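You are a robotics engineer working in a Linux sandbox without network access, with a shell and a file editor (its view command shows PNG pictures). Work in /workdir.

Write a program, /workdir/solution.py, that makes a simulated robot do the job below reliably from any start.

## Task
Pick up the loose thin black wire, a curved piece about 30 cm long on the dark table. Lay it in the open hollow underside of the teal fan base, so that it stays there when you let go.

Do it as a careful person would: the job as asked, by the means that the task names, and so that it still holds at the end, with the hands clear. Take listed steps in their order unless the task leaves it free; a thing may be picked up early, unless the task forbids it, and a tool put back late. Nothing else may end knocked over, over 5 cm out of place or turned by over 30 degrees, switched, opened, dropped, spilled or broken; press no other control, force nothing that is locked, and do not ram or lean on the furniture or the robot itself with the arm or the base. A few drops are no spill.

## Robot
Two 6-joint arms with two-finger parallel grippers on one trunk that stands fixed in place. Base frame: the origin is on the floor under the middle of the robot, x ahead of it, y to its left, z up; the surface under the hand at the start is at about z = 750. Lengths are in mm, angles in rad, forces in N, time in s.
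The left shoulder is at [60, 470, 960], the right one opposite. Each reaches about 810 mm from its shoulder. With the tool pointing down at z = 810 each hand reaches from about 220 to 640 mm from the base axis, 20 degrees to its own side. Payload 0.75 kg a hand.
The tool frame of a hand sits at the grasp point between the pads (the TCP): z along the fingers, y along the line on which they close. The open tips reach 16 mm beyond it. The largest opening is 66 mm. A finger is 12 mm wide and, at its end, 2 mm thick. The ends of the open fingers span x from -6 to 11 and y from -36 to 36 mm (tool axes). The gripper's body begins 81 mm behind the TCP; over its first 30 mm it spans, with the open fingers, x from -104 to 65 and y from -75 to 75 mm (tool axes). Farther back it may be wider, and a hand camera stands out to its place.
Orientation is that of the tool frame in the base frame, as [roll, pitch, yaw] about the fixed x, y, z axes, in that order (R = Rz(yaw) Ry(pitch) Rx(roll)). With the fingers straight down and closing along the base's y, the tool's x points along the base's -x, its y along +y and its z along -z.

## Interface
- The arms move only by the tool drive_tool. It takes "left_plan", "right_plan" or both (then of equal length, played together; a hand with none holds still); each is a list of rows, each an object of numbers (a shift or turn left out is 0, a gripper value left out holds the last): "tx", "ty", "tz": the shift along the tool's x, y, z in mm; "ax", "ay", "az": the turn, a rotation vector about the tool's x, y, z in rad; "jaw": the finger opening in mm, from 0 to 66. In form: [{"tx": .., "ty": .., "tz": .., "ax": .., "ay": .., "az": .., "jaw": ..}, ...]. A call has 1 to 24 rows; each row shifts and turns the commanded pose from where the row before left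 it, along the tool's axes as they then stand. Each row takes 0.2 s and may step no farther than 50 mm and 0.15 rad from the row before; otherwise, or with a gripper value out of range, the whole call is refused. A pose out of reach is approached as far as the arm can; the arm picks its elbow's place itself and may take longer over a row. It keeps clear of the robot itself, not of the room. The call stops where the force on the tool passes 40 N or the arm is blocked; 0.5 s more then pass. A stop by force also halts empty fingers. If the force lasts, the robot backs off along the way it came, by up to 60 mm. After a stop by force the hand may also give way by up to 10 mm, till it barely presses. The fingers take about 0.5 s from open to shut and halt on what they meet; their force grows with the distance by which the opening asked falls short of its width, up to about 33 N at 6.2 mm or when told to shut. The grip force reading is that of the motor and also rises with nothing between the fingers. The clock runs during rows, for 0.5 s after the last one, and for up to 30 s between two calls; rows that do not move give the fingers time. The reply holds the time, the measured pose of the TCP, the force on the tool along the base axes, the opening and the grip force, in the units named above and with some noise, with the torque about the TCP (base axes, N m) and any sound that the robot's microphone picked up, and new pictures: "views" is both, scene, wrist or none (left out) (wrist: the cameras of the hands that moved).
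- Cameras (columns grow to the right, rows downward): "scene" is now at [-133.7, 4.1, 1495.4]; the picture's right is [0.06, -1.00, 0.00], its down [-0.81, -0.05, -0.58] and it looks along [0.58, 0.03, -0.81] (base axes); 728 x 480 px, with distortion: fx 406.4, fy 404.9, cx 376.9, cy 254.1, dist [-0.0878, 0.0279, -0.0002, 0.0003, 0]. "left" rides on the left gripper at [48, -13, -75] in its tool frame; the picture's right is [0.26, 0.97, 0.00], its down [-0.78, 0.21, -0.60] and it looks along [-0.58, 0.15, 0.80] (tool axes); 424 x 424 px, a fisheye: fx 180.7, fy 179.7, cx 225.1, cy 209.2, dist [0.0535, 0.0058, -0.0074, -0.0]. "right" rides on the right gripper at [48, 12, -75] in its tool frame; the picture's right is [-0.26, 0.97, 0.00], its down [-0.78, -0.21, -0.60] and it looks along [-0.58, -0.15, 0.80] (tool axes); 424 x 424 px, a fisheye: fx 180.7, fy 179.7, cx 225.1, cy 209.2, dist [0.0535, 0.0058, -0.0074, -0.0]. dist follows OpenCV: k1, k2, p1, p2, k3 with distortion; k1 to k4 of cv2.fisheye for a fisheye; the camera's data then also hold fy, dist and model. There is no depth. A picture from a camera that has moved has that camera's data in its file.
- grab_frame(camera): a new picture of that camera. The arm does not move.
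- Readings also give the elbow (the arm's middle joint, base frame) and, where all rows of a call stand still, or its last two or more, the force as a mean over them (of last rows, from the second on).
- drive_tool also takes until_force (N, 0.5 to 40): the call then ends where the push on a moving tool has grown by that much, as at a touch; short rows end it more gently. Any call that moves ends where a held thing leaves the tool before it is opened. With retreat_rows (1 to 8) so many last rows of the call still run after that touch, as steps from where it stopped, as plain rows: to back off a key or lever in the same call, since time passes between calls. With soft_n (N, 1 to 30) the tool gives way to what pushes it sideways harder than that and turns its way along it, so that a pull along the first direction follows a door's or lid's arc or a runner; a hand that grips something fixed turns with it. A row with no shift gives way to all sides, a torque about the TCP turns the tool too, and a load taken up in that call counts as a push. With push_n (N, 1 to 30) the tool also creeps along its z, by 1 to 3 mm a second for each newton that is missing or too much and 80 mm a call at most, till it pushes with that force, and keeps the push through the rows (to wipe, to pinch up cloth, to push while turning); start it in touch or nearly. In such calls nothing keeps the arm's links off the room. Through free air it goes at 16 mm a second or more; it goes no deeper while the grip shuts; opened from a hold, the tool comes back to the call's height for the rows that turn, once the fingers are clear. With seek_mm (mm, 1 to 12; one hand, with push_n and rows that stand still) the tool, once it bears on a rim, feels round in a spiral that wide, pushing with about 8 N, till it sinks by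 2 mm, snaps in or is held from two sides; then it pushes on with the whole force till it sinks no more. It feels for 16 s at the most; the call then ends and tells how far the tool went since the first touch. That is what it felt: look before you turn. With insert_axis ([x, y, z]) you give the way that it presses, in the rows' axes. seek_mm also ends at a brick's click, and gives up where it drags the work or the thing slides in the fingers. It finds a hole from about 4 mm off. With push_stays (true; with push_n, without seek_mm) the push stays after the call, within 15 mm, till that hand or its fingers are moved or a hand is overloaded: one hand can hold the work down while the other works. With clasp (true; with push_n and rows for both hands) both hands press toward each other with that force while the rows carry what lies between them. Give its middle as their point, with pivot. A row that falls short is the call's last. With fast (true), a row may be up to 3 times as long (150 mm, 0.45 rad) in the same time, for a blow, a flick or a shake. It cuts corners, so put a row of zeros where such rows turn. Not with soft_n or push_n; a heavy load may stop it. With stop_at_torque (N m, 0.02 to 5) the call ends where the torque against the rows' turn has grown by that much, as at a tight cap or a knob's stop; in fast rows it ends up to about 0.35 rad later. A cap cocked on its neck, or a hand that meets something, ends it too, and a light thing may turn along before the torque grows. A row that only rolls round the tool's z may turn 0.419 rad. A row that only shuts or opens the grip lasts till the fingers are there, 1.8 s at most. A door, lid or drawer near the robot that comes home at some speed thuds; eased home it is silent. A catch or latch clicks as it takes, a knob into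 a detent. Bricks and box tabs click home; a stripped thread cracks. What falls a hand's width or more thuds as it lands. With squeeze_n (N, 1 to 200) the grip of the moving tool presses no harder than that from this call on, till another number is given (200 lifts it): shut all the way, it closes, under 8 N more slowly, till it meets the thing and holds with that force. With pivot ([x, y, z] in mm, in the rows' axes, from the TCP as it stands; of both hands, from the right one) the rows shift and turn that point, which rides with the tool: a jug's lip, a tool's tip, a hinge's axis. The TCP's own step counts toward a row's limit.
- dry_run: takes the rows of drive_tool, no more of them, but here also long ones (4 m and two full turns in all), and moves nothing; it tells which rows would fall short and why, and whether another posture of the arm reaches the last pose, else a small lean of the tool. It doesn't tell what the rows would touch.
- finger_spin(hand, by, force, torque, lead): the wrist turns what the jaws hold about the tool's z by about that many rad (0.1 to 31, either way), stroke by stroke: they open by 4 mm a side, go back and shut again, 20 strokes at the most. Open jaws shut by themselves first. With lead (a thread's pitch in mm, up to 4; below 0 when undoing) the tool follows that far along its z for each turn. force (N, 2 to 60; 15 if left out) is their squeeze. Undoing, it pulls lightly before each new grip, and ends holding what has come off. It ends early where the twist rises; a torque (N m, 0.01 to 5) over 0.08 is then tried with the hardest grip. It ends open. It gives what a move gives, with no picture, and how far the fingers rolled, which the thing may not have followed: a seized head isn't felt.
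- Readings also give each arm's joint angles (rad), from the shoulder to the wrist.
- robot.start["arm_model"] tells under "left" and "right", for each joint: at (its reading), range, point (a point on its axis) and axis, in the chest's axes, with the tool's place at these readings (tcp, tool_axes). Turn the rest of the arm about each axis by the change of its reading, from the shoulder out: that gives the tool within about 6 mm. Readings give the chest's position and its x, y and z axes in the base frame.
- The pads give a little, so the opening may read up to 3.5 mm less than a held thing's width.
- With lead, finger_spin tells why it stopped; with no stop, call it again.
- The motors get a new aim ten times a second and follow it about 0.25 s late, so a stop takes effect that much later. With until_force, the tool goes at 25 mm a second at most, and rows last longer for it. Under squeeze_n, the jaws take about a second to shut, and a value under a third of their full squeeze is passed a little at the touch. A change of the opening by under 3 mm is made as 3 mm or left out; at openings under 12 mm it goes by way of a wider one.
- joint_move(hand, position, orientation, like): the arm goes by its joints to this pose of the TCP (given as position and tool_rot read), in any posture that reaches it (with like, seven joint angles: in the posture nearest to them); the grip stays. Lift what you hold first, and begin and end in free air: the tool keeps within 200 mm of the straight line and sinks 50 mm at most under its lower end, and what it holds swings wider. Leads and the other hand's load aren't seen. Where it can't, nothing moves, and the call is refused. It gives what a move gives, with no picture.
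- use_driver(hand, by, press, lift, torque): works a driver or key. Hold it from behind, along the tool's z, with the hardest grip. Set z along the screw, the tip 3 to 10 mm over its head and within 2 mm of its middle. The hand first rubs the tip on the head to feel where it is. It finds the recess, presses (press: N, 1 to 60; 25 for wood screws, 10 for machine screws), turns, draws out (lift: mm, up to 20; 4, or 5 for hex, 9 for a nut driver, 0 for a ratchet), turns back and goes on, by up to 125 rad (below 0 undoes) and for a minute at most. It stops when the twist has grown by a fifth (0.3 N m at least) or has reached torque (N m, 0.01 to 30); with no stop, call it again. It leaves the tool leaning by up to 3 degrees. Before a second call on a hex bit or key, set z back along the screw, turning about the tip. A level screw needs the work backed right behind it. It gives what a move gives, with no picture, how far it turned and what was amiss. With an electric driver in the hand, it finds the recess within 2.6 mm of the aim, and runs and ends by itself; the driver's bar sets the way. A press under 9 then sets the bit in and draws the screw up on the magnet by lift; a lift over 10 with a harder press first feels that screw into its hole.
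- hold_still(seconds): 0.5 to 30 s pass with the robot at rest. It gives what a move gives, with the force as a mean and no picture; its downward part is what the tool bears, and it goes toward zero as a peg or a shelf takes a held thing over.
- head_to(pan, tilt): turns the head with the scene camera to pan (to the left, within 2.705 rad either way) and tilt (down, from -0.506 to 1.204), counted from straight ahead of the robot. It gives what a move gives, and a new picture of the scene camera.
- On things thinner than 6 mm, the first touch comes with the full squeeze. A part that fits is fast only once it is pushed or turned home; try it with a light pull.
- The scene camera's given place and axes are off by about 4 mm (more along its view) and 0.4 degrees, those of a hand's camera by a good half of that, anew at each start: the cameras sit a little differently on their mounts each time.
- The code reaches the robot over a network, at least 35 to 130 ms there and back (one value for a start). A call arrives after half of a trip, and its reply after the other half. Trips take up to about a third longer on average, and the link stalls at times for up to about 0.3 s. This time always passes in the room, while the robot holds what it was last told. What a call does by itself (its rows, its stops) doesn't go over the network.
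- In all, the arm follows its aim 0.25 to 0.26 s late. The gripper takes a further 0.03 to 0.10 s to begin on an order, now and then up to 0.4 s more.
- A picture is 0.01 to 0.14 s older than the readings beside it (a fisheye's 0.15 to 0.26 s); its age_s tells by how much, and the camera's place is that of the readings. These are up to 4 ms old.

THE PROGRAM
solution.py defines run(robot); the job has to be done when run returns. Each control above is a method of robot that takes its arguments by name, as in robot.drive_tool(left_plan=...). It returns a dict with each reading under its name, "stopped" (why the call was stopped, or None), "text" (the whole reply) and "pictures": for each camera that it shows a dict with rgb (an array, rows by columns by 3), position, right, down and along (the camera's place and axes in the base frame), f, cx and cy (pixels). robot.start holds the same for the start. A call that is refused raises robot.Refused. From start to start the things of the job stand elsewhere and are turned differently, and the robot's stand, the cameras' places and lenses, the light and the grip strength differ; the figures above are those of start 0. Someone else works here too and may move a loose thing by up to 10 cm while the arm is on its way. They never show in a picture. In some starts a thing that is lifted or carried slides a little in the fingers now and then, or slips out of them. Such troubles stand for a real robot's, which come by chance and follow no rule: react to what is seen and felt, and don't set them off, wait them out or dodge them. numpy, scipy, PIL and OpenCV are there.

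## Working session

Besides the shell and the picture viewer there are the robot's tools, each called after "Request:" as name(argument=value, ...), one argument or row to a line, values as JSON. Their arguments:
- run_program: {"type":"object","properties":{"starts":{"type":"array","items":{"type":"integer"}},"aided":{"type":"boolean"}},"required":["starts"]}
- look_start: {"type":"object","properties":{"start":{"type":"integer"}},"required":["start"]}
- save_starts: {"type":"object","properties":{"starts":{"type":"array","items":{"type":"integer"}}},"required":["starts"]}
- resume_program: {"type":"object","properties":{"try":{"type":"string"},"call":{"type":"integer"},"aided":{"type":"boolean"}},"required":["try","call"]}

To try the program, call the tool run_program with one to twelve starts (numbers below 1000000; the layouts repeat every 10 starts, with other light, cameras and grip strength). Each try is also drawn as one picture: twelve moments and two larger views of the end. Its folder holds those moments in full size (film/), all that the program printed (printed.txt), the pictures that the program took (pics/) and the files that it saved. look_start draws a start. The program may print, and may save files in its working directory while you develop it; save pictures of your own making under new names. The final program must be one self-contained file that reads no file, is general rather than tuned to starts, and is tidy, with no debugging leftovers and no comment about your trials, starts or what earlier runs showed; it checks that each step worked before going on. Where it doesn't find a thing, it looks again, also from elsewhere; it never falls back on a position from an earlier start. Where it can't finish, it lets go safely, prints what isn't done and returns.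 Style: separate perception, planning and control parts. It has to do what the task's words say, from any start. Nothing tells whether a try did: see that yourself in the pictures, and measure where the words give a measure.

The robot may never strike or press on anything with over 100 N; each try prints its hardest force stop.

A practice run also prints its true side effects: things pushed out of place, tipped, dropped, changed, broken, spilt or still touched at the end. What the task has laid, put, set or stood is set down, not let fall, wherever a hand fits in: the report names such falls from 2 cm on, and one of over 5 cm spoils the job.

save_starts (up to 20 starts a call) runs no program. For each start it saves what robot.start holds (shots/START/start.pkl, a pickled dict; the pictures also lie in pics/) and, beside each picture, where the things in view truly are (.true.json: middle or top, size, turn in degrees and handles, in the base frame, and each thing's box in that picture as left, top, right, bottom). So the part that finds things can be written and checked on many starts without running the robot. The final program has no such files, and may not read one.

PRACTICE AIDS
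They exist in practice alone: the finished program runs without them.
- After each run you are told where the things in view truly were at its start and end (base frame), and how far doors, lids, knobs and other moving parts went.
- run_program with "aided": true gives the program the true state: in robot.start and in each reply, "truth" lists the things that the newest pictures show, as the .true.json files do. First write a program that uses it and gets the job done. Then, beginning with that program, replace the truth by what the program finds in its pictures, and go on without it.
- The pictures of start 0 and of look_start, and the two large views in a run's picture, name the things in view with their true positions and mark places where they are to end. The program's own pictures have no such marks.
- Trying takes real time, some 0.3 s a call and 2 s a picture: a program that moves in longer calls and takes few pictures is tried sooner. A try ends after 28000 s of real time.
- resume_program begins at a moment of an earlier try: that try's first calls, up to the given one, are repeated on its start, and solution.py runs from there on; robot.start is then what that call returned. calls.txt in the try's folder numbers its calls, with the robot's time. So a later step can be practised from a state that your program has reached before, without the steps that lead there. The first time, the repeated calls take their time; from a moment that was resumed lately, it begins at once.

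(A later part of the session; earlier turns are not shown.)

```bash
cd /workdir && cat src/a_head.py src/b_percept.py src/c_wire.py
```

```text
"""Pick up the loose black wire and lay it in the hollow underside of the teal fan base.

The file has four parts: shapes, perception, planning and control.
Lengths are in mm and angles in rad, in the robot's base frame unless said otherwise.
"""
from collections import namedtuple
from contextlib import suppress
from itertools import combinations, product

import cv2
import numpy as np
from scipy import ndimage, sparse
from scipy.optimize import least_squares
from scipy.sparse import csgraph
from scipy.spatial import cKDTree
from scipy.spatial.transform import Rotation

# ======================================================================================
# Shapes
# ======================================================================================

TABLE_Z = 750.0
WIRE_LENGTH = 330.0
TIP = 16.0                   # how far the fingertips reach beyond the TCP
UP = np.array([0.0, 0.0, 1.0])

# The fan base rests on the end of its neck and on the low wall of its tray. Its own axes:
# X runs down the slope of the tray, Y across it, Z out of the hollow.
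BASE_TILT = np.radians(44.0)
BASE_MIDDLE_Z = TABLE_Z + 35.0
RIM_Z = 87.5
FLOOR_Z = 44.0


def unit(v):
    return v / (np.linalg.norm(v, axis=-1, keepdims=True) + 1e-12)


def outline(half_x, half_y, z, count, x=0.0, squareness=2.0, bulge=0.0):
    """A closed curve at height z: an ellipse, or a rounded rectangle with bulging sides."""
    angle = np.linspace(0.0, 2.0 * np.pi, count, endpoint=False)
    c, s = np.cos(angle), np.sin(angle)
    r = (np.abs(c) ** squareness + np.abs(s) ** squareness) ** (-1.0 / squareness)
    c, s = c * r, s * r
    return np.column_stack([x + half_x * c * (1.0 - bulge * s * s),
                            half_y * s * (1.0 - bulge * c * c), np.full(count, z)])


def grid(xs, ys, zs):
    return np.stack(np.meshgrid(xs, ys, zs, indexing="ij"), -1).reshape(-1, 3).astype(float)


def tray_rings(count):
    """The tray's wall as rings, from the rim down to the floor."""
    return np.array([outline(119, 95, RIM_Z, count, squareness=12, bulge=0.075),
                     outline(114, 87, 71, count, squareness=10, bulge=0.075),
                     outline(107, 78, 55, count, squareness=8, bulge=0.06),
                     outline(92, 61, FLOOR_Z, count, squareness=2.6)])


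def neck_rings(count):
    return np.array([outline(46, 36, 52, count, x=-46), outline(21, 17, -64, count, x=-42),
                     outline(8, 11, -84, count, x=-40)])


RIM = tray_rings(96)[0]
TRAY = np.vstack([RIM, *tray_rings(48)[1:]])
NECK = np.vstack(neck_rings(20))
SWITCH = np.array([[45, 75], [-53, 53], [FLOOR_Z, 71]], float)      # the speed switch in the hollow

# The hand with its fingers nearly shut, as boxes in tool axes. Each comes with the part of the
# usual clearance that it can do without, since the pose is known best at the fingertips.
HAND = [(np.array(box, float), spare) for box, spare in [
    ([[-6, 8], [-8, 8], [0, TIP]], 12.0),
    ([[-10, 12], [-20, 20], [-22, 0]], 8.0),
    ([[-16, 18], [-38, 38], [-81, -22]], 4.0),
    ([[-26, 26], [-75, 75], [-108, -76]], 0.0),      # rail
    ([[-34, 34], [-40, 40], [-108, -81]], 0.0),
    ([[30, 65], [-26, 26], [-92, -68]], 0.0),        # camera
    ([[-106, -30], [-24, 24], [-140, -86]], 0.0),    # bracket
    ([[-32, 32], [-32, 32], [-220, -108]], 0.0)]]    # wrist

# The plate that carries the arms overhangs the table: its front and top, from a shoulder.
PLATE_AHEAD = 121.0
PLATE_BELOW = 127.0
PLATE_ROOM = 64.0            # how far ahead of it an upright hand can reach the table


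def finger_bodies(opening):
    """The corners of the two fingers in tool axes, with a small margin."""
    for side in (-1.0, 1.0):
        inner = opening / 2.0 - 1.5
        yield np.vstack([grid([-6, 9], side * np.array([inner, inner + 6]), [TIP + 1.5]),
                         grid([-17, 19], side * np.array([inner, inner + 39]), [-26, -81])])


class Base(namedtuple("Base", "x y yaw")):
    """Where the fan base lies. Its hollow faces upward and toward yaw."""

    def place(self, points):
        """From the fan base's own axes to the base frame."""
        turn = Rotation.from_euler("yz", [BASE_TILT, self.yaw]).as_matrix()
        return np.asarray(points, float) @ turn.T + [self.x, self.y, BASE_MIDDLE_Z]

    def local(self, points):
        """From the base frame to the fan base's own axes."""
        turn = Rotation.from_euler("yz", [BASE_TILT, self.yaw]).as_matrix()
        return (np.asarray(points, float) - [self.x, self.y, BASE_MIDDLE_Z]) @ turn

    def spot(self, ahead, left, height):
        """The point so far ahead of its middle, to its left, and above the table."""
        c, s = np.cos(self.yaw), np.sin(self.yaw)
        return np.array([self.x + c * ahead - s * left, self.y + s * ahead + c * left, TABLE_Z + height])


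# ======================================================================================
# Perception
# ======================================================================================

class View:
    """One picture with the pose and the lens of its camera."""

    def __init__(self, picture):
        self.rgb = np.asarray(picture["rgb"], np.float32)
        self.position = np.array(picture["position"], float)
        self.axes = np.array([picture["right"], picture["down"], picture["along"]], float)
        self.focal = np.array([picture["f"], picture.get("fy", picture["f"])], float)
        self.centre = np.array([picture["cx"], picture["cy"]], float)
        self.dist = np.concatenate([np.asarray(picture.get("dist", []), float), np.zeros(5)])
        self.fisheye = picture.get("model") == "fisheye"
        self.clear = np.ones(self.rgb.shape[:2], np.uint8)     # 0 where the room is hidden
        if self.fisheye:
            self.clear[:] = 0
            cv2.circle(self.clear, tuple(int(c) for c in self.centre), int(1.13 * self.focal[0]), 1, -1)
        red, green, blue = cv2.split(cv2.GaussianBlur(self.rgb, (0, 0), 0.7))
        cyan = np.minimum(green, blue)
        self.teal = (cyan - red) / (cyan + 20.0)

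    def project(self, points):
        x, y, z = np.moveaxis((np.asarray(points, float) - self.position) @ self.axes.T, -1, 0)
        k = self.dist
        if self.fisheye:
            r = np.hypot(x, y) + 1e-9
            angle = np.minimum(np.arctan2(r, z), 1.7)
            a2 = angle * angle
            scale = angle * (1 + a2 * (k[0] + a2 * (k[1] + a2 * (k[2] + a2 * k[3])))) / r
            u, v = x * scale, y * scale
        else:
            a, b = x / np.maximum(z, 1.0), y / np.maximum(z, 1.0)
            r2 = np.minimum(a * a + b * b, 2.5)
            gain = 1 + r2 * (k[0] + r2 * (k[1] + r2 * k[4]))
            u = a * gain + 2 * k[2] * a * b + k[3] * (r2 + 2 * a * a)
            v = b * gain + k[2] * (r2 + 2 * b * b) + 2 * k[3] * a * b
        return np.stack([u, v], -1) * self.focal + self.centre

    def on_level(self, pixel, z):
        """The point at height z that shows at this pixel."""
        ray = np.append((pixel - self.centre) / self.focal, 1.0) @ self.axes
        guess = self.position + ray * (z - self.position[2]) / min(ray[2], -0.05)
        fit = least_squares(lambda xy: self.project([*xy, z]) - pixel, guess[:2])
        return np.append(fit.x, z)

    @staticmethod
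    def sample(image, pixels):
        return ndimage.map_coordinates(image, [pixels[..., 1], pixels[..., 0]], order=1)

    def shows(self, points):
        return self.sample(self.clear.astype(np.float32), self.project(points)) > 0.99

    def hide(self, corners):
        """Mark what lies behind a convex body as hidden."""
        corners = np.asarray(corners, float)
        share = np.linspace(0.0, 1.0, 5)[:, None, None, None]
        pixels = self.project(share * corners[:, None] + (1 - share) * corners).reshape(-1, 2)
        cv2.fillConvexPoly(self.clear, cv2.convexHull(np.clip(pixels, -4000, 4000).astype(np.int32)), 0)

    def moved(self, pivot, shift, turn):
        """The same picture with the camera turned about pivot and then shifted."""
        other = object.__new__(View)
        other.__dict__.update(self.__dict__)
        other.position = pivot + turn @ (self.position - pivot) + shift
        other.axes = self.axes @ turn.T
        return other


# ---- The fan base --------------------------------------------------------------------

TEAL = 0.25


def base_contour(view, base, spacing=6.0):
    """Points on the fan base's outline as this camera sees it, and their outward normals
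    in the picture. Tray and neck each show as a convex figure."""
    eye = base.local(view.position)
    ahead = unit(np.array([0.0, 0.0, 50.0]) - eye)
    side = unit(np.cross(ahead, [0.3, 1.0, 0.2]))
    frame = np.array([side, np.cross(ahead, side), ahead])

    def flat(points):
        seen = (points - eye) @ frame.T
        return seen[:, :2] / np.maximum(seen[:, 2:], 5.0)

    hulls = [part[cv2.convexHull(flat(part).astype(np.float32) * 1000, returnPoints=False)[:, 0]]
             for part in (TRAY, NECK)]
    points, normals = [], []
    for hull, other in (hulls, hulls[::-1]):
        closed = np.vstack([hull, hull[:1]])
        loop = resample(closed, spacing)[:-1]
        fence = flat(other)
        edges = np.roll(fence, -1, 0) - fence
        offsets = flat(loop)[:, None] - fence
        sides = edges[:, 0] * offsets[..., 1] - edges[:, 1] * offsets[..., 0]
        free = (sides > 0).any(1) & (sides < 0).any(1)
        pixels = view.project(base.place(loop))
        along = unit(np.roll(pixels, -1, 0) - np.roll(pixels, 1, 0))
        normal = np.column_stack([along[:, 1], -along[:, 0]])
        normal *= np.sign(np.sum((pixels - pixels.mean(0)) * normal))
        points.append(loop[free])
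        normals.append(normal[free])
    return np.vstack(points), np.vstack(normals)


def faces_base(view, base):
    """Whether this picture would show most of the fan base's outline."""
    return view.shows(base.place(base_contour(view, base)[0])).mean() > 0.5


def resample(line, spacing):
    """Evenly spaced points along a polyline, both ends included."""
    arc = np.concatenate([[0.0], np.cumsum(np.linalg.norm(np.diff(line, axis=0), axis=1))])
    at = np.linspace(0.0, arc[-1], max(2, int(round(arc[-1] / spacing)) + 1))
    return np.column_stack([np.interp(at, arc, column) for column in line.T])


def fit_contour(posed, start, prior, reaches):
    """Move the fan base's outline onto the teal edges of a picture.

    posed(x) gives the view and the base for the unknowns x, and prior holds the weights that
    keep each of them near zero. Returns x, the share of the outline that is in view, and the
    share of that which lies on an edge."""
    x = np.array(start, float)
    for reach in reaches:
        view, base = posed(x)
        points, normals = base_contour(view, base)
        pixels = view.project(base.place(points))
        steps = np.arange(-reach - 1.5, reach + 1.6, 0.5)
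        lines = pixels[:, None] + steps[:, None] * normals[:, None]
        # Teal is weighed by brightness, so that a blurred edge is found at its middle.
        cover = view.sample(np.maximum(view.teal, 0.0) * (view.rgb[..., 1] + 20.0), lines)
        teal = view.sample(view.teal, lines)
        drop = np.where((teal[:, :-6] > TEAL) & (teal[:, 6:] < 0.75 * teal[:, :-6]),
                        cover[:, :-6] - cover[:, 6:], 0.0)
        edges = lines[np.arange(len(lines)), drop.argmax(1) + 3]
        in_view = view.shows(base.place(points))
        found = in_view & (drop.max(1) > 0) & (view.sample(view.clear.astype(np.float32), edges) > 0.99)
        if found.sum() < 12:
            return x, in_view.mean(), 0.0

        def misfit(trial):
            trial_view, trial_base = posed(trial)
            offsets = trial_view.project(trial_base.place(points[found])) - edges[found]
            return np.concatenate([np.sum(offsets * normals[found], 1), trial * prior])

        fit = least_squares(misfit, x, loss="soft_l1", f_scale=reach / 6.0, max_nfev=8)
        x = fit.x
    tolerance = 2.5 if view.fisheye else 1.2
    return x, in_view.mean(), np.sum(np.abs(fit.fun[:found.sum()]) < tolerance) / in_view.sum()


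def track_base(view, base):
    """Refine a guess of the fan base's pose in a picture of the head camera.
    Returns the pose and the share of its outline that the picture confirms."""
    def posed(x):
        return (view.moved(view.position, x[3] * view.axes[2], np.eye(3)),
                Base(base.x + x[0], base.y + x[1], base.yaw + x[2] / 100.0))

    x, in_view, match = fit_contour(posed, np.zeros(4), np.array([0, 0, 0, 0.3]), (10, 6, 3, 2))
    return posed(x)[1], match if in_view > 0.45 else 0.0


def silhouette(view, base):
    mask = np.zeros(view.clear.shape, np.uint8)
    for part in (TRAY, NECK):
        pixels = np.clip(view.project(base.place(part)), -4000, 4000)
        cv2.fillConvexPoly(mask, cv2.convexHull(np.round(pixels).astype(np.int32)), 1)
    return mask


def find_base(view):
    """The fan base in a picture of the head camera, or None. Other teal things are told
    from it by their outline."""
    labels, count = ndimage.label(ndimage.binary_fill_holes(view.teal > TEAL))
    best, best_match = None, 0.7
    for label in 1 + np.flatnonzero(np.bincount(labels.ravel(), minlength=count + 1)[1:] > 900):
        blob = labels == label
        rows, columns = np.nonzero(blob)
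        pixels = np.column_stack([columns, rows]).astype(np.float32)
        anchors = [pixels.mean(0)]
        if len(pixels) > 5000:      # it may be two things that overlap in the picture
            spread = np.linalg.svd(pixels - anchors[0], full_matrices=False)[2][0]
            half = (pixels - anchors[0]) @ spread > 0
            anchors += [pixels[half].mean(0), pixels[~half].mean(0)]
        for anchor in anchors:
            middle = view.on_level(anchor, BASE_MIDDLE_Z + 40.0)
            guesses = []
            for yaw in np.radians(np.arange(0, 360, 12)):
                guess = Base(middle[0], middle[1], yaw)
                moments = cv2.moments(silhouette(view, guess))
                if moments["m00"] == 0:
                    continue
                shown = np.array([moments["m10"], moments["m01"]]) / moments["m00"]
                guess = Base(*(2 * middle - view.on_level(shown, middle[2]))[:2], yaw)
                mask = silhouette(view, guess) > 0
                guesses.append((np.sum(mask & blob) / np.sum((mask & (view.clear > 0)) | blob), guess))
            for _, guess in sorted(guesses, reverse=True)[:4]:
                base, match = track_base(view, guess)
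                if match > best_match:
                    best, best_match = base, match
            if best_match > 0.9:
                return best
    return best


# ---- The wire ------------------------------------------------------------------------

def line_kernels(count=16, length=3.5):
    """For each direction: a short line segment as a filter, and the unit step across it."""
    rows, columns = np.mgrid[-9:10, -9:10]
    for angle in np.arange(count) * np.pi / count:
        c, s = np.cos(angle), np.sin(angle)
        kernel = np.exp(-0.5 * (((columns * c + rows * s) / length) ** 2
                                + ((rows * c - columns * s) / 0.6) ** 2))
        yield (kernel / kernel.sum()).astype(np.float32), np.array([-s, c])


def shifted(image, step):
    move = np.array([[1, 0, -step[0]], [0, 1, -step[1]]], np.float32)
    return cv2.warpAffine(image, move, image.shape[1::-1], borderMode=cv2.BORDER_REPLICATE)


def dark_ridges(grey, ground, flank=3.0, length=3.5):
    """The crests of thin dark lines that have ground on both sides. Returns for each pixel how
    much darker than its brighter-lit sides it is (as a logarithm; 0 off a crest), and the
    scatter of that figure on bare ground."""
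    level = np.log(grey + 5.0)
    ground = ground.astype(np.float32)
    contrast = np.zeros_like(level)
    crest = np.zeros(level.shape, bool)
    for kernel, across in line_kernels(length=length):
        line = cv2.filter2D(level, -1, kernel)
        sides = shifted(line, flank * across), shifted(line, -flank * across)
        depth = np.minimum(*sides) - line - 0.5 * np.abs(sides[0] - sides[1])
        on_ground = np.minimum(shifted(ground, (flank + 1) * across), shifted(ground, -(flank + 1) * across))
        better = (depth > contrast) & (on_ground > 0.5)
        lowest = (line <= shifted(line, across)) & (line <= shifted(line, -across))
        contrast[better], crest[better] = depth[better], lowest[better]
    bare = ground > 0
    ripple = (line - 0.5 * (sides[0] + sides[1]))[bare]
    noise = 1.48 * np.median(np.abs(ripple)) if bare.any() else 1.0
    return contrast * crest, noise


def without_rules(contrast, weak, length):
    """Wipe out the long straight lines: they are edges and seams of the furniture."""
    crests = cv2.dilate((contrast > 1.5 * weak).astype(np.uint8), np.ones((2, 2), np.uint8))
    rules = cv2.HoughLinesP(crests, 1, np.pi / 720, int(0.8 * length), minLineLength=length, maxLineGap=4)
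    contrast = contrast.copy()
    for x0, y0, x1, y1 in [] if rules is None else rules.reshape(-1, 4).tolist():
        cv2.line(contrast, (x0, y0), (x1, y1), 0.0, 5)
    return contrast


def strands(contrast, weak, strong, gap):
    """Group crest pixels into strands. Yields (pixels, longest path through them, contrast)."""
    labels, count = ndimage.label(contrast > weak, np.ones((3, 3)))
    sizes = np.bincount(labels.ravel(), minlength=count + 1)
    peaks = np.bincount(labels[contrast > strong], minlength=count + 1)
    rows, columns = np.nonzero(((sizes >= 6) & (peaks > 0))[labels] & (labels > 0))
    if len(rows) < 2:
        return
    pixels = np.column_stack([columns, rows]).astype(float)
    pairs = cKDTree(pixels).query_pairs(gap, output_type="ndarray")
    steps = np.linalg.norm(pixels[pairs[:, 0]] - pixels[pairs[:, 1]], axis=1)
    graph = sparse.csr_matrix((steps ** 1.5, pairs.T), shape=(len(pixels),) * 2)
    count, group = csgraph.connected_components(graph, directed=False)
    for members in (np.flatnonzero(group == g) for g in range(count)):
        if len(members) < 10:
            continue
        far = members[csgraph.dijkstra(graph, False, members[0])[members].argmax()]
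        distance, before = csgraph.dijkstra(graph, False, far, return_predecessors=True)
        path = [members[distance[members].argmax()]]
        while path[-1] != far:
            path.append(before[path[-1]])
        line = ndimage.gaussian_filter1d(pixels[path], 2.0, axis=0, mode="nearest")
        yield pixels[members], line, float(np.mean(contrast[rows[members], columns[members]]))


def length_of(line):
    return float(np.linalg.norm(np.diff(line, axis=0), axis=1).sum())


# line: its course from end to end; points: all that is seen of it; worth: how much of its length
# lies on open table, which tells it from the seams and shadows of other things.
Wire = namedtuple("Wire", "line points contrast worth")


def table_ground(rgb, valid):
    """Where a plan view shows the dark table top, and where it is also bare all round."""
    smooth = cv2.medianBlur(rgb.astype(np.uint8), 9).astype(np.float32) + 5.0
    level = np.log(smooth.mean(2))
    warmth = np.log(smooth[..., 0] / smooth[..., 2])
    green = np.log(smooth[..., 1] / np.sqrt(smooth[..., 0] * smooth[..., 2]))
    ground = valid & (np.abs(warmth) < 0.5) & (np.abs(green) < 0.15)
    if ground.sum() < 200:
        return ground, ground
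    usual = np.median(level[ground])
    ground &= (level < usual + 0.55) & (level > usual - 0.9)
    glint = np.log(cv2.GaussianBlur(rgb.max(2), (0, 0), 0.8) + 5.0) - np.log(smooth.max(2))
    disc = cv2.getStructuringElement(cv2.MORPH_ELLIPSE, (13, 13))
    uneven = cv2.morphologyEx(level, cv2.MORPH_GRADIENT, disc) > 0.3
    flaws = valid & (~ground | (glint > 0.1 + 4.5 * np.median(np.abs(glint[ground]))))
    return ground, ~uneven & (cv2.dilate(flaws.astype(np.uint8), disc) == 0)


def heading_out(line):
    """The direction in which a line runs out at its last point."""
    return unit(line[-1] - line[max(len(line) - 6, 0)])


def joined(wires, gap):
    """Join strands that continue one another: a glint hides a short stretch of the wire."""
    wires = list(wires)
    while True:
        links = []
        for (i, first), (j, second) in combinations(enumerate(wires), 2):
            if max(first.contrast, second.contrast) > 2.2 * min(first.contrast, second.contrast):
                continue
            for a, b in product((first.line, first.line[::-1]), (second.line, second.line[::-1])):
                jump = b[-1] - a[-1]
                distance = np.linalg.norm(jump)
                in_line = min(heading_out(a) @ jump, -heading_out(b) @ jump) > 0.85 * distance - 2.0
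                if distance < gap and in_line and heading_out(a) @ heading_out(b) < -0.5:
                    links.append((distance, i, j, np.vstack([a, b[::-1]])))
        if not links:
            return wires
        _, i, j, line = min(links, key=lambda link: link[0])
        second, first = wires.pop(j), wires.pop(i)
        contrast = np.average([first.contrast, second.contrast], weights=[len(first.line), len(second.line)])
        wires.append(Wire(resample(line, 3.0), np.vstack([first.points, second.points]), contrast,
                          first.worth + second.worth))


def wires_on_table(view, low, high, cell):
    """Thin dark strands on the table between two corners, the most wire-like first.
    They are sought in a plan view with this cell size."""
    plan = grid(np.arange(low[0], high[0], cell), [0], [TABLE_Z + 1.0])[None] \
        + grid([0], np.arange(low[1], high[1], cell), [0])[:, None]
    pixels = view.project(plan).astype(np.float32)
    rgb = cv2.remap(view.rgb, pixels, None, cv2.INTER_CUBIC).clip(0, 255)
    valid = cv2.erode(cv2.remap(view.clear, pixels, None, cv2.INTER_NEAREST), np.ones((3, 3))) > 0
    ground, bare = table_ground(rgb, valid)
    contrast, noise = dark_ridges(rgb.mean(2), ground)

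    def lift(cells):
        return np.column_stack([np.asarray(low[:2]) + cell * cells, np.full(len(cells), TABLE_Z + 1.0)])

    weak = max(2.2 * noise, 0.03)
    wires = []
    for cells, line, depth in strands(without_rules(contrast * valid, weak, 230.0 / cell), weak, 1.7 * weak, 6.0):
        line = resample(lift(line), 3.0)
        length = length_of(line)
        bow = np.linalg.svd(line - line.mean(0), compute_uv=False)[1] / np.sqrt(len(line))
        if bow < 0.004 * length or length > 1.4 * WIRE_LENGTH:
            continue        # an edge or a seam of the table
        on_bare = bare[cells[:, 1].astype(int), cells[:, 0].astype(int)].mean()
        bushy = cell * len(cells) > 2.6 * length
        wires.append(Wire(line, lift(cells), depth, length * on_bare * (0.4 if bushy else 1.0)))
    return sorted(joined(wires, 32.0), key=lambda wire: -wire.worth * min(wire.contrast, 0.15))


def distance_to(wire, points):
    """How near a strand comes to these points, seen from above."""
    return cKDTree(wire.line[:, :2]).query(np.asarray(points)[:, :2])[0].min()


def likeness(wire):
    """How sure a strand is to be the wire: seams and scratches are fainter."""
    return min(wire.worth, 150.0) * (min(wire.contrast, 0.16) - 0.05)


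def is_plain(wire):
    return likeness(wire) > 5.5 and wire.contrast > 0.095


def likely_course(view, wires):
    """Where the wire may run on the table: the best strand, the like strands near it, and their
    ends carried on where they pass out of view. None if no strand is like a wire."""
    if not wires or wires[0].worth < 45.0 or wires[0].contrast < 0.07:
        return None
    best = wires[0]
    lines = [wire.line for wire in wires if wire.worth > 30.0 and wire.contrast > 0.65 * best.contrast
             and distance_to(wire, best.line) < 130.0]
    missing = np.clip(WIRE_LENGTH - sum(map(length_of, lines)), 0.0, 120.0)
    onward = [end[-1] + np.linspace(0.0, 0.6 * missing, 8)[:, None] * heading_out(end)
              for line in lines for end in (line, line[::-1])
              if not view.shows(end[-1:] + 15.0 * heading_out(end))[0]]
    return np.vstack(lines + onward)


def wire_shift(view, wire, place, reach, cell):
    """How far a view shows the traced wire from where it was taken to lie at this place.
    None if the view does not show that wire there."""
    found = [near.points for near in wires_on_table(view, place - reach - 20.0, place + reach + 20.0, cell)
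             if near.contrast > 0.4 * wire.contrast]
    distance = np.linalg.norm(wire.line - place, axis=1)
    expected = wire.line[(distance < reach) & view.shows(wire.line)]
    if not found or len(expected) < 10:
        return None
    found = np.vstack(found)
    tree, shift = cKDTree(found), np.zeros(3)
    distance = np.linalg.norm(expected - place, axis=1)
    for tolerance in (20.0, 14.0, 9.0, 6.0, 6.0):
        gap, index = tree.query(expected + shift)
        weight = (gap < tolerance) / (100.0 + distance ** 2)
        if not weight.any():
            return None
        shift = np.average(found[index] - expected, axis=0, weights=weight)
    return shift if np.mean(gap < 4.0 + 0.06 * distance) > 0.6 else None


def strand_at_tip(grey, pixel):
    """How plainly a thin dark strand starts at a fingertip in a picture of the hand's own camera:
    its mean contrast along the best track away from the tip."""
    half = 56
    column, row = np.round(pixel).astype(int)
    grey = grey[row - half:row + half, column - half:column + half]
    ridges = np.maximum(*(dark_ridges(grey, np.ones_like(grey), flank)[0] for flank in (3.0, 5.0)))
    rows = ndimage.maximum_filter1d(np.minimum(ridges, 0.2), 2, axis=1)[half - 8:half - 44:-1]
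    best = np.where(np.abs(np.arange(2 * half) - half) < 14, 0.0, -np.inf)
    for line in rows:
        best = ndimage.maximum_filter1d(best, 3) + line
    return best.max() / len(rows)


def darkened(before, after):
    """A grey picture of what is dark in the second of two views from one place, and was not
    in the first. The arm may have crept by a few pixels between them."""
    darkest = ndimage.minimum_filter(cv2.GaussianBlur(before.rgb.mean(2), (0, 0), 0.8), 7)
    return 100.0 * np.minimum((after.rgb.mean(2) + 10.0) / (darkest + 10.0), 1.0)
```

```bash
cd /workdir && cat src/d_more.py src/e_plan.py
```

```text
def view_past(picture, bodies):
    """A view with the robot's own parts marked as hiding the room."""
    view = View(picture)
    for corners in bodies:
        ahead = (corners - view.position) @ view.axes[2]
        if ahead.max() > 20.0:
            view.hide(corners)
    return view


def hand_offset(view, base, tip):
    """How the hand truly stands to the fan base, against its readings, from its own camera:
    a shift and a turn about the fingertips. None if the picture does not confirm the base."""
    def posed(x):
        return view.moved(tip, x[:3], Rotation.from_rotvec(x[3:] / 100.0).as_matrix()), base

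    prior = np.array([0.15, 0.15, 0.25, 0.35, 0.35, 0.35])
    x, in_view, match = fit_contour(posed, np.zeros(6), prior, (22, 14, 8, 5, 3))
    if in_view < 0.3 or match < 0.65 or np.linalg.norm(x[:3]) > 35.0 or np.linalg.norm(x[3:]) > 16.0:
        return None
    return x[:3], Rotation.from_rotvec(x[3:] / 100.0).as_matrix()


# ======================================================================================
# Planning
# ======================================================================================
# A pose is a row of six numbers: the fingertips' place, the horizontal vector by which the hand
# leans from upright (its length is the angle), and the hand's yaw. Paths run straight between poses.

FINGERS_DOWN = np.diag([-1.0, 1.0, -1.0])


def leaning(lean):
    return Rotation.from_rotvec(np.column_stack([-lean[:, 1], lean[:, 0], np.zeros(len(lean))]))


def tool_frames(poses):
    """The TCPs and the tool axes (as columns) of these poses."""
    poses = np.atleast_2d(poses)
    axes = (leaning(poses[:, 3:5]) * Rotation.from_rotvec(poses[:, 5:] * UP)).as_matrix() @ FINGERS_DOWN
    return poses[:, :3] - TIP * axes[:, :, 2], axes


def between(first, last, count):
    """count poses after first, up to last; the new axis comes before the last one."""
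    share = np.arange(1, count + 1)[:, None] / count
    return first[..., None, :] * (1 - share) + last[..., None, :] * share


class Kinematics:
    """One arm: a turning shoulder, two links and a spherical wrist."""

    def __init__(self, start, hand):
        model = start["arm_model"][hand]
        points = np.array(model["point"], float)
        upper = points[3] - points[1]
        self.shoulder = points[1] + start["chest position"]
        self.upper = np.linalg.norm(upper)
        self.fore = np.linalg.norm(points[5] - points[3])
        self.hand = np.linalg.norm(np.array(model["tcp"]) - points[5])
        slope = np.arctan2(np.cross(UP, upper) @ model["axis"][1], upper[2])
        self.steepest = model["range"][1][1] + slope - model["at"][1]
        self.most_bend, self.most_roll = model["range"][5][1], model["range"][6][1]

    def solve(self, tcp, axes):
        wrist = tcp - self.hand * axes[:, :, 2]
        x, y, z = (wrist - self.shoulder).T
        heading, span = np.arctan2(y, x), np.sqrt(x * x + y * y + z * z)
        slope = np.arctan2(np.hypot(x, y), z) - np.arccos(np.clip(
            (self.upper ** 2 + span ** 2 - self.fore ** 2) / (2 * self.upper * span), -1, 1))
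        elbow = self.shoulder + self.upper * np.column_stack(
            [np.sin(slope) * np.cos(heading), np.sin(slope) * np.sin(heading), np.cos(slope)])
        fore = unit(wrist - elbow)
        level = np.column_stack([-np.sin(heading), np.cos(heading), np.zeros(len(heading))])
        hinge = unit(np.cross(fore, axes[:, :, 2]))

        def angle(a, b, about):
            return np.arctan2(np.sum(np.cross(a, b) * about, 1), np.sum(a * b, 1))

        return dict(wrist=wrist, elbow=elbow, heading=heading, span=span, slope=slope,
                    twist=angle(level, hinge, fore), bend=angle(fore, axes[:, :, 2], hinge),
                    roll=angle(hinge, axes[:, :, 1], axes[:, :, 2]))

    def strain(self, poses):
        """By how much (roughly in mm) each pose lies outside what the arm reaches with ease.
        Near full stretch the joints' friction reads as a large force, so that is left out."""
        arm = self.solve(*tool_frames(poses))
        wound = np.abs(arm["heading"] - np.atleast_2d(poses)[:, 5])
        excess = [arm["span"] - (self.upper + self.fore - 32.0), 170.0 - arm["span"],
                  300.0 * (arm["slope"] - (self.steepest - 0.08)),
                  100.0 * (arm["bend"] - (self.most_bend - 0.3)), 100.0 * (0.25 - arm["bend"]),
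                  100.0 * (np.abs(arm["twist"]) - 1.2),
                  100.0 * (np.maximum(np.abs(arm["roll"]), wound) - (self.most_roll - 0.25))]
        return np.maximum(excess, 0.0).sum(0)

    def stretch(self, poses):
        """By how much the arm is longer than it need be to move smoothly."""
        return np.maximum(self.solve(*tool_frames(poses))["span"] - 0.89 * (self.upper + self.fore), 0.0)

    def pose_of(self, tcp, axes):
        back = -axes[:, 2]
        lean = unit(back[:2]) * np.arccos(np.clip(back[2], -1, 1))
        upright = leaning(lean[None]).as_matrix()[0].T @ axes @ FINGERS_DOWN
        arm = self.solve(tcp[None], axes[None])
        wound = arm["heading"][0] - arm["roll"][0]
        yaw = wound + wrapped(np.arctan2(upright[1, 0], upright[0, 0]) - wound)
        return np.array([*(tcp + TIP * axes[:, 2]), *lean, yaw])

    def heading_to(self, place):
        return np.arctan2(place[1] - self.shoulder[1], place[0] - self.shoulder[0])


def wrapped(angle):
    return (angle + np.pi) % (2.0 * np.pi) - np.pi


class Clearance:
    """How far the hand keeps from the fan base."""
    CELL, HALF = 4.0, 240.0

    def __init__(self):
        surface = [grid(*(np.arange(low, high, 3.0) for low, high in SWITCH))]
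        tray = tray_rings(300)
        for rings in (np.concatenate([tray, tray[-1:] * [0, 0, 1]]), neck_rings(100)):
            surface += [between(a, b, 40).reshape(-1, 3) for a, b in zip(rings[:-1], rings[1:])] + [rings[0]]
        free = np.ones((int(2 * self.HALF / self.CELL) + 1,) * 3, bool)
        free[self.cells(np.vstack(surface))] = False
        self.field = (ndimage.distance_transform_edt(free) * self.CELL).astype(np.float32)
        skins = []
        for box, spare in HAND:
            points = grid(*(np.linspace(low, high, int((high - low) / 18.0) + 2) for low, high in box))
            skin = points[((points == box[:, 0]) | (points == box[:, 1])).any(1)]
            skins.append(np.column_stack([skin, np.full(len(skin), spare)]))
        self.skin, self.spare = np.vstack(skins)[:, :3], np.vstack(skins)[:, 3]

    def cells(self, local):
        index = np.rint((np.clip(local, -self.HALF, self.HALF) + self.HALF) / self.CELL).astype(int)
        return index[..., 0], index[..., 1], index[..., 2]

    def of_points(self, base, points):
        return self.field[self.cells(base.local(points))]

    def hand_points(self, poses):
        tcp, axes = tool_frames(poses)
        return tcp[:, None] + self.skin @ axes.transpose(0, 2, 1)

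    def of_hand(self, base, kinematics, poses):
        arm = kinematics.solve(*tool_frames(poses))
        forearm = self.of_points(base, between(arm["elbow"], arm["wrist"], 8)).min(1) - 45.0
        return np.minimum((self.of_points(base, self.hand_points(poses)) + self.spare).min(1), forearm)


def minimise(cost, centre, spread, rounds=14, count=160):
    """Cross-entropy search. cost takes rows of unknowns; returns the best row and its cost."""
    random = np.random.default_rng(0)
    rows = np.vstack([centre, centre + spread * random.standard_normal((2 * count, len(centre)))])
    for _ in range(rounds):
        costs = cost(rows)
        best = rows[np.argsort(costs)[:count // 8]]
        scatter = 1.8 * np.cov(best.T) + np.diag((0.01 * np.asarray(spread)) ** 2)
        rows = np.vstack([best, random.multivariate_normal(best.mean(0), scatter, count)])
    return best[0], costs.min()


# The fingertips' way into the hollow: places (ahead of the fan base's middle, to its left, above
# the table), each with the slack by which it may give way to reach and clearance. The heights
# grow by the given share of the length that hangs from the fingers.
LAY_STOPS = np.array([
    [[64.0, 0.0, 150.0], [14.0, 5.0, 4.0]],      # the hanging wire has passed over the rim
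    [[70.0, 0.0, 55.0], [3.0, 3.0, 2.0]],        # its ends hang just above the hollow's floor
    [[68.0, 0.0, 66.0], [6.0, 6.0, 4.0]],        # they have settled behind the switch
    [[64.0, 0.0, 66.0], [10.0, 10.0, 4.5]]])     # the whole wire lies in the hollow
HANG_SHARES = np.array([1.0, 1.0, 0.5, 0.0])
OVER_HOLLOW = np.array([120.0, 52.0])            # the farthest that a stop may give way

# hang: the longer length of wire from the fingers; tail: 1 if the shorter one leaves them in the
# direction of the hand's yaw, else -1.
Grip = namedtuple("Grip", "pose hang tail")


class LayPlan(namedtuple("LayPlan", "poses clearance strain cost")):
    def is_safe(self):
        return self.clearance >= 15.0 and self.strain <= 10.0


def plan_lay(base, kinematics, clearance, hang, tail):
    """The poses that lower the hanging wire into the hollow, with the hand leaning and turned
    so that it keeps clear of the rim and within the arm's reach."""
    heading = kinematics.heading_to(base.spot(*LAY_STOPS[-1, 0]))

    def posed(rows):
        return np.column_stack([base.spot(*rows[:, :3].T).T, rows[:, 3:]])

    def measures(ways):
        poses = ways.reshape(-1, 6)
        return (clearance.of_hand(base, kinematics, poses).reshape(len(ways), -1).min(1),
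                kinematics.strain(poses).reshape(len(ways), -1).max(1))

    def hazard(ways):
        gap, strain = measures(ways)
        return np.maximum([32.0, 22.0, 18.0] - gap[:, None], 0.0) @ [2.0, 4.0, 30.0] + 10.0 * strain

    def settle(stop, yaw, guess, neighbours, **effort):
        """The best row for one stop, given the rows of the stops next to it."""
        place, slack = LAY_STOPS[stop]
        # A short tail sticks out sideways. It must land neither in the neck nor beyond the low rim.
        ahead = np.clip(hang - WIRE_LENGTH / 2.0, 0.0, 60.0) * (0.12 - 0.22 * tail * np.cos(yaw - base.yaw))
        place = place + [ahead, 0.0, hang * HANG_SHARES[stop]]

        def cost(rows):
            poses = posed(rows)
            total = (hazard(poses[:, None]) + np.sum(((rows[:, :3] - place) / slack) ** 2, 1)
                     + 6.0 * np.sum(rows[:, 3:5] ** 2, 1) + 6.0 * (rows[:, 5] - yaw) ** 2
                     + 0.3 * kinematics.stretch(poses)
                     + 20.0 * np.maximum(np.abs(rows[:, :2]) - OVER_HOLLOW, 0.0).sum(1))
            for other in neighbours:
                total += hazard(between(poses, posed(other[None]), 6)[:, :-1])
                total += 20.0 * np.sum((rows[:, 3:] - other[3:]) ** 2, 1)
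            return total

        start = np.array([*(place + slack * [1.5, 0.0, 2.5]), *guess])
        return minimise(cost, start, np.array([*2 * slack, 0.3, 0.3, 0.4]), **effort)

    # The fingers close across the tray, so that the wire curls across it too.
    last = len(LAY_STOPS) - 1
    yaws = [heading + wrapped(base.yaw + flip - heading) for flip in (0.0, np.pi)]
    (row, total), yaw = min(((settle(last, yaw, [0.0, 0.0, yaw], [], rounds=24, count=280), yaw) for yaw in yaws),
                            key=lambda found: found[0][1])
    rows = [row]
    for stop in range(last - 1, -1, -1):
        rows.insert(0, settle(stop, yaw, rows[0][3:], rows[:1])[0])
    for stop in (2, 1, 0):
        rows[stop], least = settle(stop, yaw, rows[stop][3:], rows[max(stop - 1, 0):stop] + [rows[stop + 1]])
        total += least
    poses = posed(np.array(rows))
    gap, strain = measures(between(poses[:-1], poses[1:], 6).reshape(1, -1, 6))
    return LayPlan(poses, gap[0], strain[0], total)


def plan_carry(first, last, hang, base, kinematics, clearance):
    """The poses that bring the hanging wire over the hollow: straight, or round the high rim."""
    ways = [np.array([last])]
    for side in (-185.0, 185.0):
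        beside = 0.3 * first + 0.7 * last
        beside[:3] = base.spot(70.0, side, last[2] - TABLE_Z)
        ways.append(np.array([beside, last]))

    def cost(way):
        poses = between(np.vstack([first, way[:-1]]), way, 24).reshape(-1, 6)
        gap = clearance.of_points(base, poses[:, None, :3] - np.array([[hang], [hang - 40.0]]) * UP).min()
        return (length_of(np.vstack([first, way])[:, :3]) + 30.0 * max(35.0 - gap, 0.0)
                + 20.0 * kinematics.strain(poses).max())

    return min(ways, key=cost)


def course_of(line):
    """The arc length and the direction at each point of a wire's line."""
    arc = np.concatenate([[0.0], np.cumsum(np.linalg.norm(np.diff(line, axis=0), axis=1))])
    along = ndimage.gaussian_filter1d(np.gradient(line, axis=0), 2.0, axis=0, mode="nearest")
    return arc, np.arctan2(along[:, 1], along[:, 0])


def plan_grips(wire, base, kinematics, clearance, tail_costs):
    """Ways to pinch the wire as near its middle as there is room for, the best first."""
    arc, direction = course_of(wire.line)
    unseen = max(WIRE_LENGTH - arc[-1], 0.0)
    grips, costs = [], []
    for index in np.flatnonzero((arc > 8.0) & (arc < arc[-1] - 8.0))[::2]:
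        place, along = wire.line[index], direction[index]
        heading = kinematics.heading_to(place)
        hang = max(arc[index], arc[-1] - arc[index]) + unseen
        for flip in (0.0, np.pi):
            yaw = heading + wrapped(along + flip - heading)
            tail = 1 if (arc[index] > arc[-1] / 2.0) == (flip == 0.0) else -1
            for lean in (0.0, -0.2, 0.2, -0.4, 0.4):      # only along the wire: both tips stay down
                pose = np.array([*place[:2], TABLE_Z, lean * np.cos(along), lean * np.sin(along), yaw])
                grips.append(Grip(pose, hang, tail))
                costs.append(0.5 * hang + 60.0 * abs(lean) + 2.0 * abs(yaw - heading) + tail_costs[tail])
    if not grips:
        return []
    poses = np.array([grip.pose for grip in grips])
    way = np.stack([backed_off(poses, distance) for distance in (0.0, 30.0, 60.0, 110.0, 160.0)], 1).reshape(-1, 6)
    gap = clearance.of_hand(base, kinematics, way).reshape(len(poses), -1).min(1)
    strain = kinematics.strain(way).reshape(len(poses), -1).max(1)
    plate_gap = poses[:, 0] + 60.0 * poses[:, 3] - (kinematics.shoulder[0] + PLATE_AHEAD)
    costs = costs + 3.0 * np.maximum(32.0 - gap, 0.0) + 3.0 * np.maximum(PLATE_ROOM - plate_gap, 0.0) + 5.0 * strain
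    return [grips[k] for k in np.argsort(costs) if gap[k] > 18.0 and strain[k] < 12.0]


def corrected(poses, offset, kinematics):
    """The poses to command so that a hand which stands off its readings truly takes these."""
    shift, turn = offset
    return [kinematics.pose_of(pose[:3] - shift - TIP * axes[:, 2], axes)
            for pose, axes in zip(poses, turn.T @ tool_frames(poses)[1])]


def backed_off(poses, distance):
    """The poses drawn back along the fingers."""
    result = np.array(poses, float)
    result[..., :3] -= distance * tool_frames(poses)[1][:, :, 2].reshape(result[..., :3].shape)
    return result


def plan_survey(points, eye, base, kinematics, clearance, tried):
    """A pose from which the hand's camera sees these points of the table past its fingers,
    unlike the poses tried already. eye is that camera's view in tool axes."""
    middle = 0.5 * (points.min(0) + points.max(0))
    heading = kinematics.heading_to(middle)
    poses = np.array([[middle[0] + ahead * np.cos(yaw), middle[1] + ahead * np.sin(yaw), TABLE_Z + height,
                       lean * np.cos(yaw), lean * np.sin(yaw), yaw]
                      for yaw in heading + np.linspace(-2.4, 2.4, 25) for ahead in np.arange(-40.0, 161.0, 25.0)
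                      for height in (140.0, 180.0, 220.0, 260.0) for lean in (0.0, 0.3)])
    tcp, axes = tool_frames(poses)
    seen = (points[None, ::3] - tcp[:, None]) @ axes
    margin = eye.sample(ndimage.distance_transform_edt(np.pad(eye.clear, 1))[1:-1, 1:-1], eye.project(seen))
    plate_gap = poses[:, 0] - (kinematics.shoulder[0] + PLATE_AHEAD)
    costs = (6.0 * np.maximum(32.0 - margin, 0.0).mean(1) + 0.1 * np.linalg.norm(seen - eye.position, axis=2).mean(1)
             + 3.0 * np.abs(poses[:, 5] - heading) + 10.0 * np.linalg.norm(poses[:, 3:5], axis=1)
             + 5.0 * kinematics.strain(poses) + np.maximum(PLATE_ROOM - plate_gap, 0.0)
             + 5.0 * np.maximum(55.0 - clearance.of_hand(base, kinematics, poses), 0.0))
    for pose in tried:
        costs += 25.0 * np.maximum(0.7 - np.abs(poses[:, 5] - pose[5]), 0.0)
    return poses[costs.argmin()]
```

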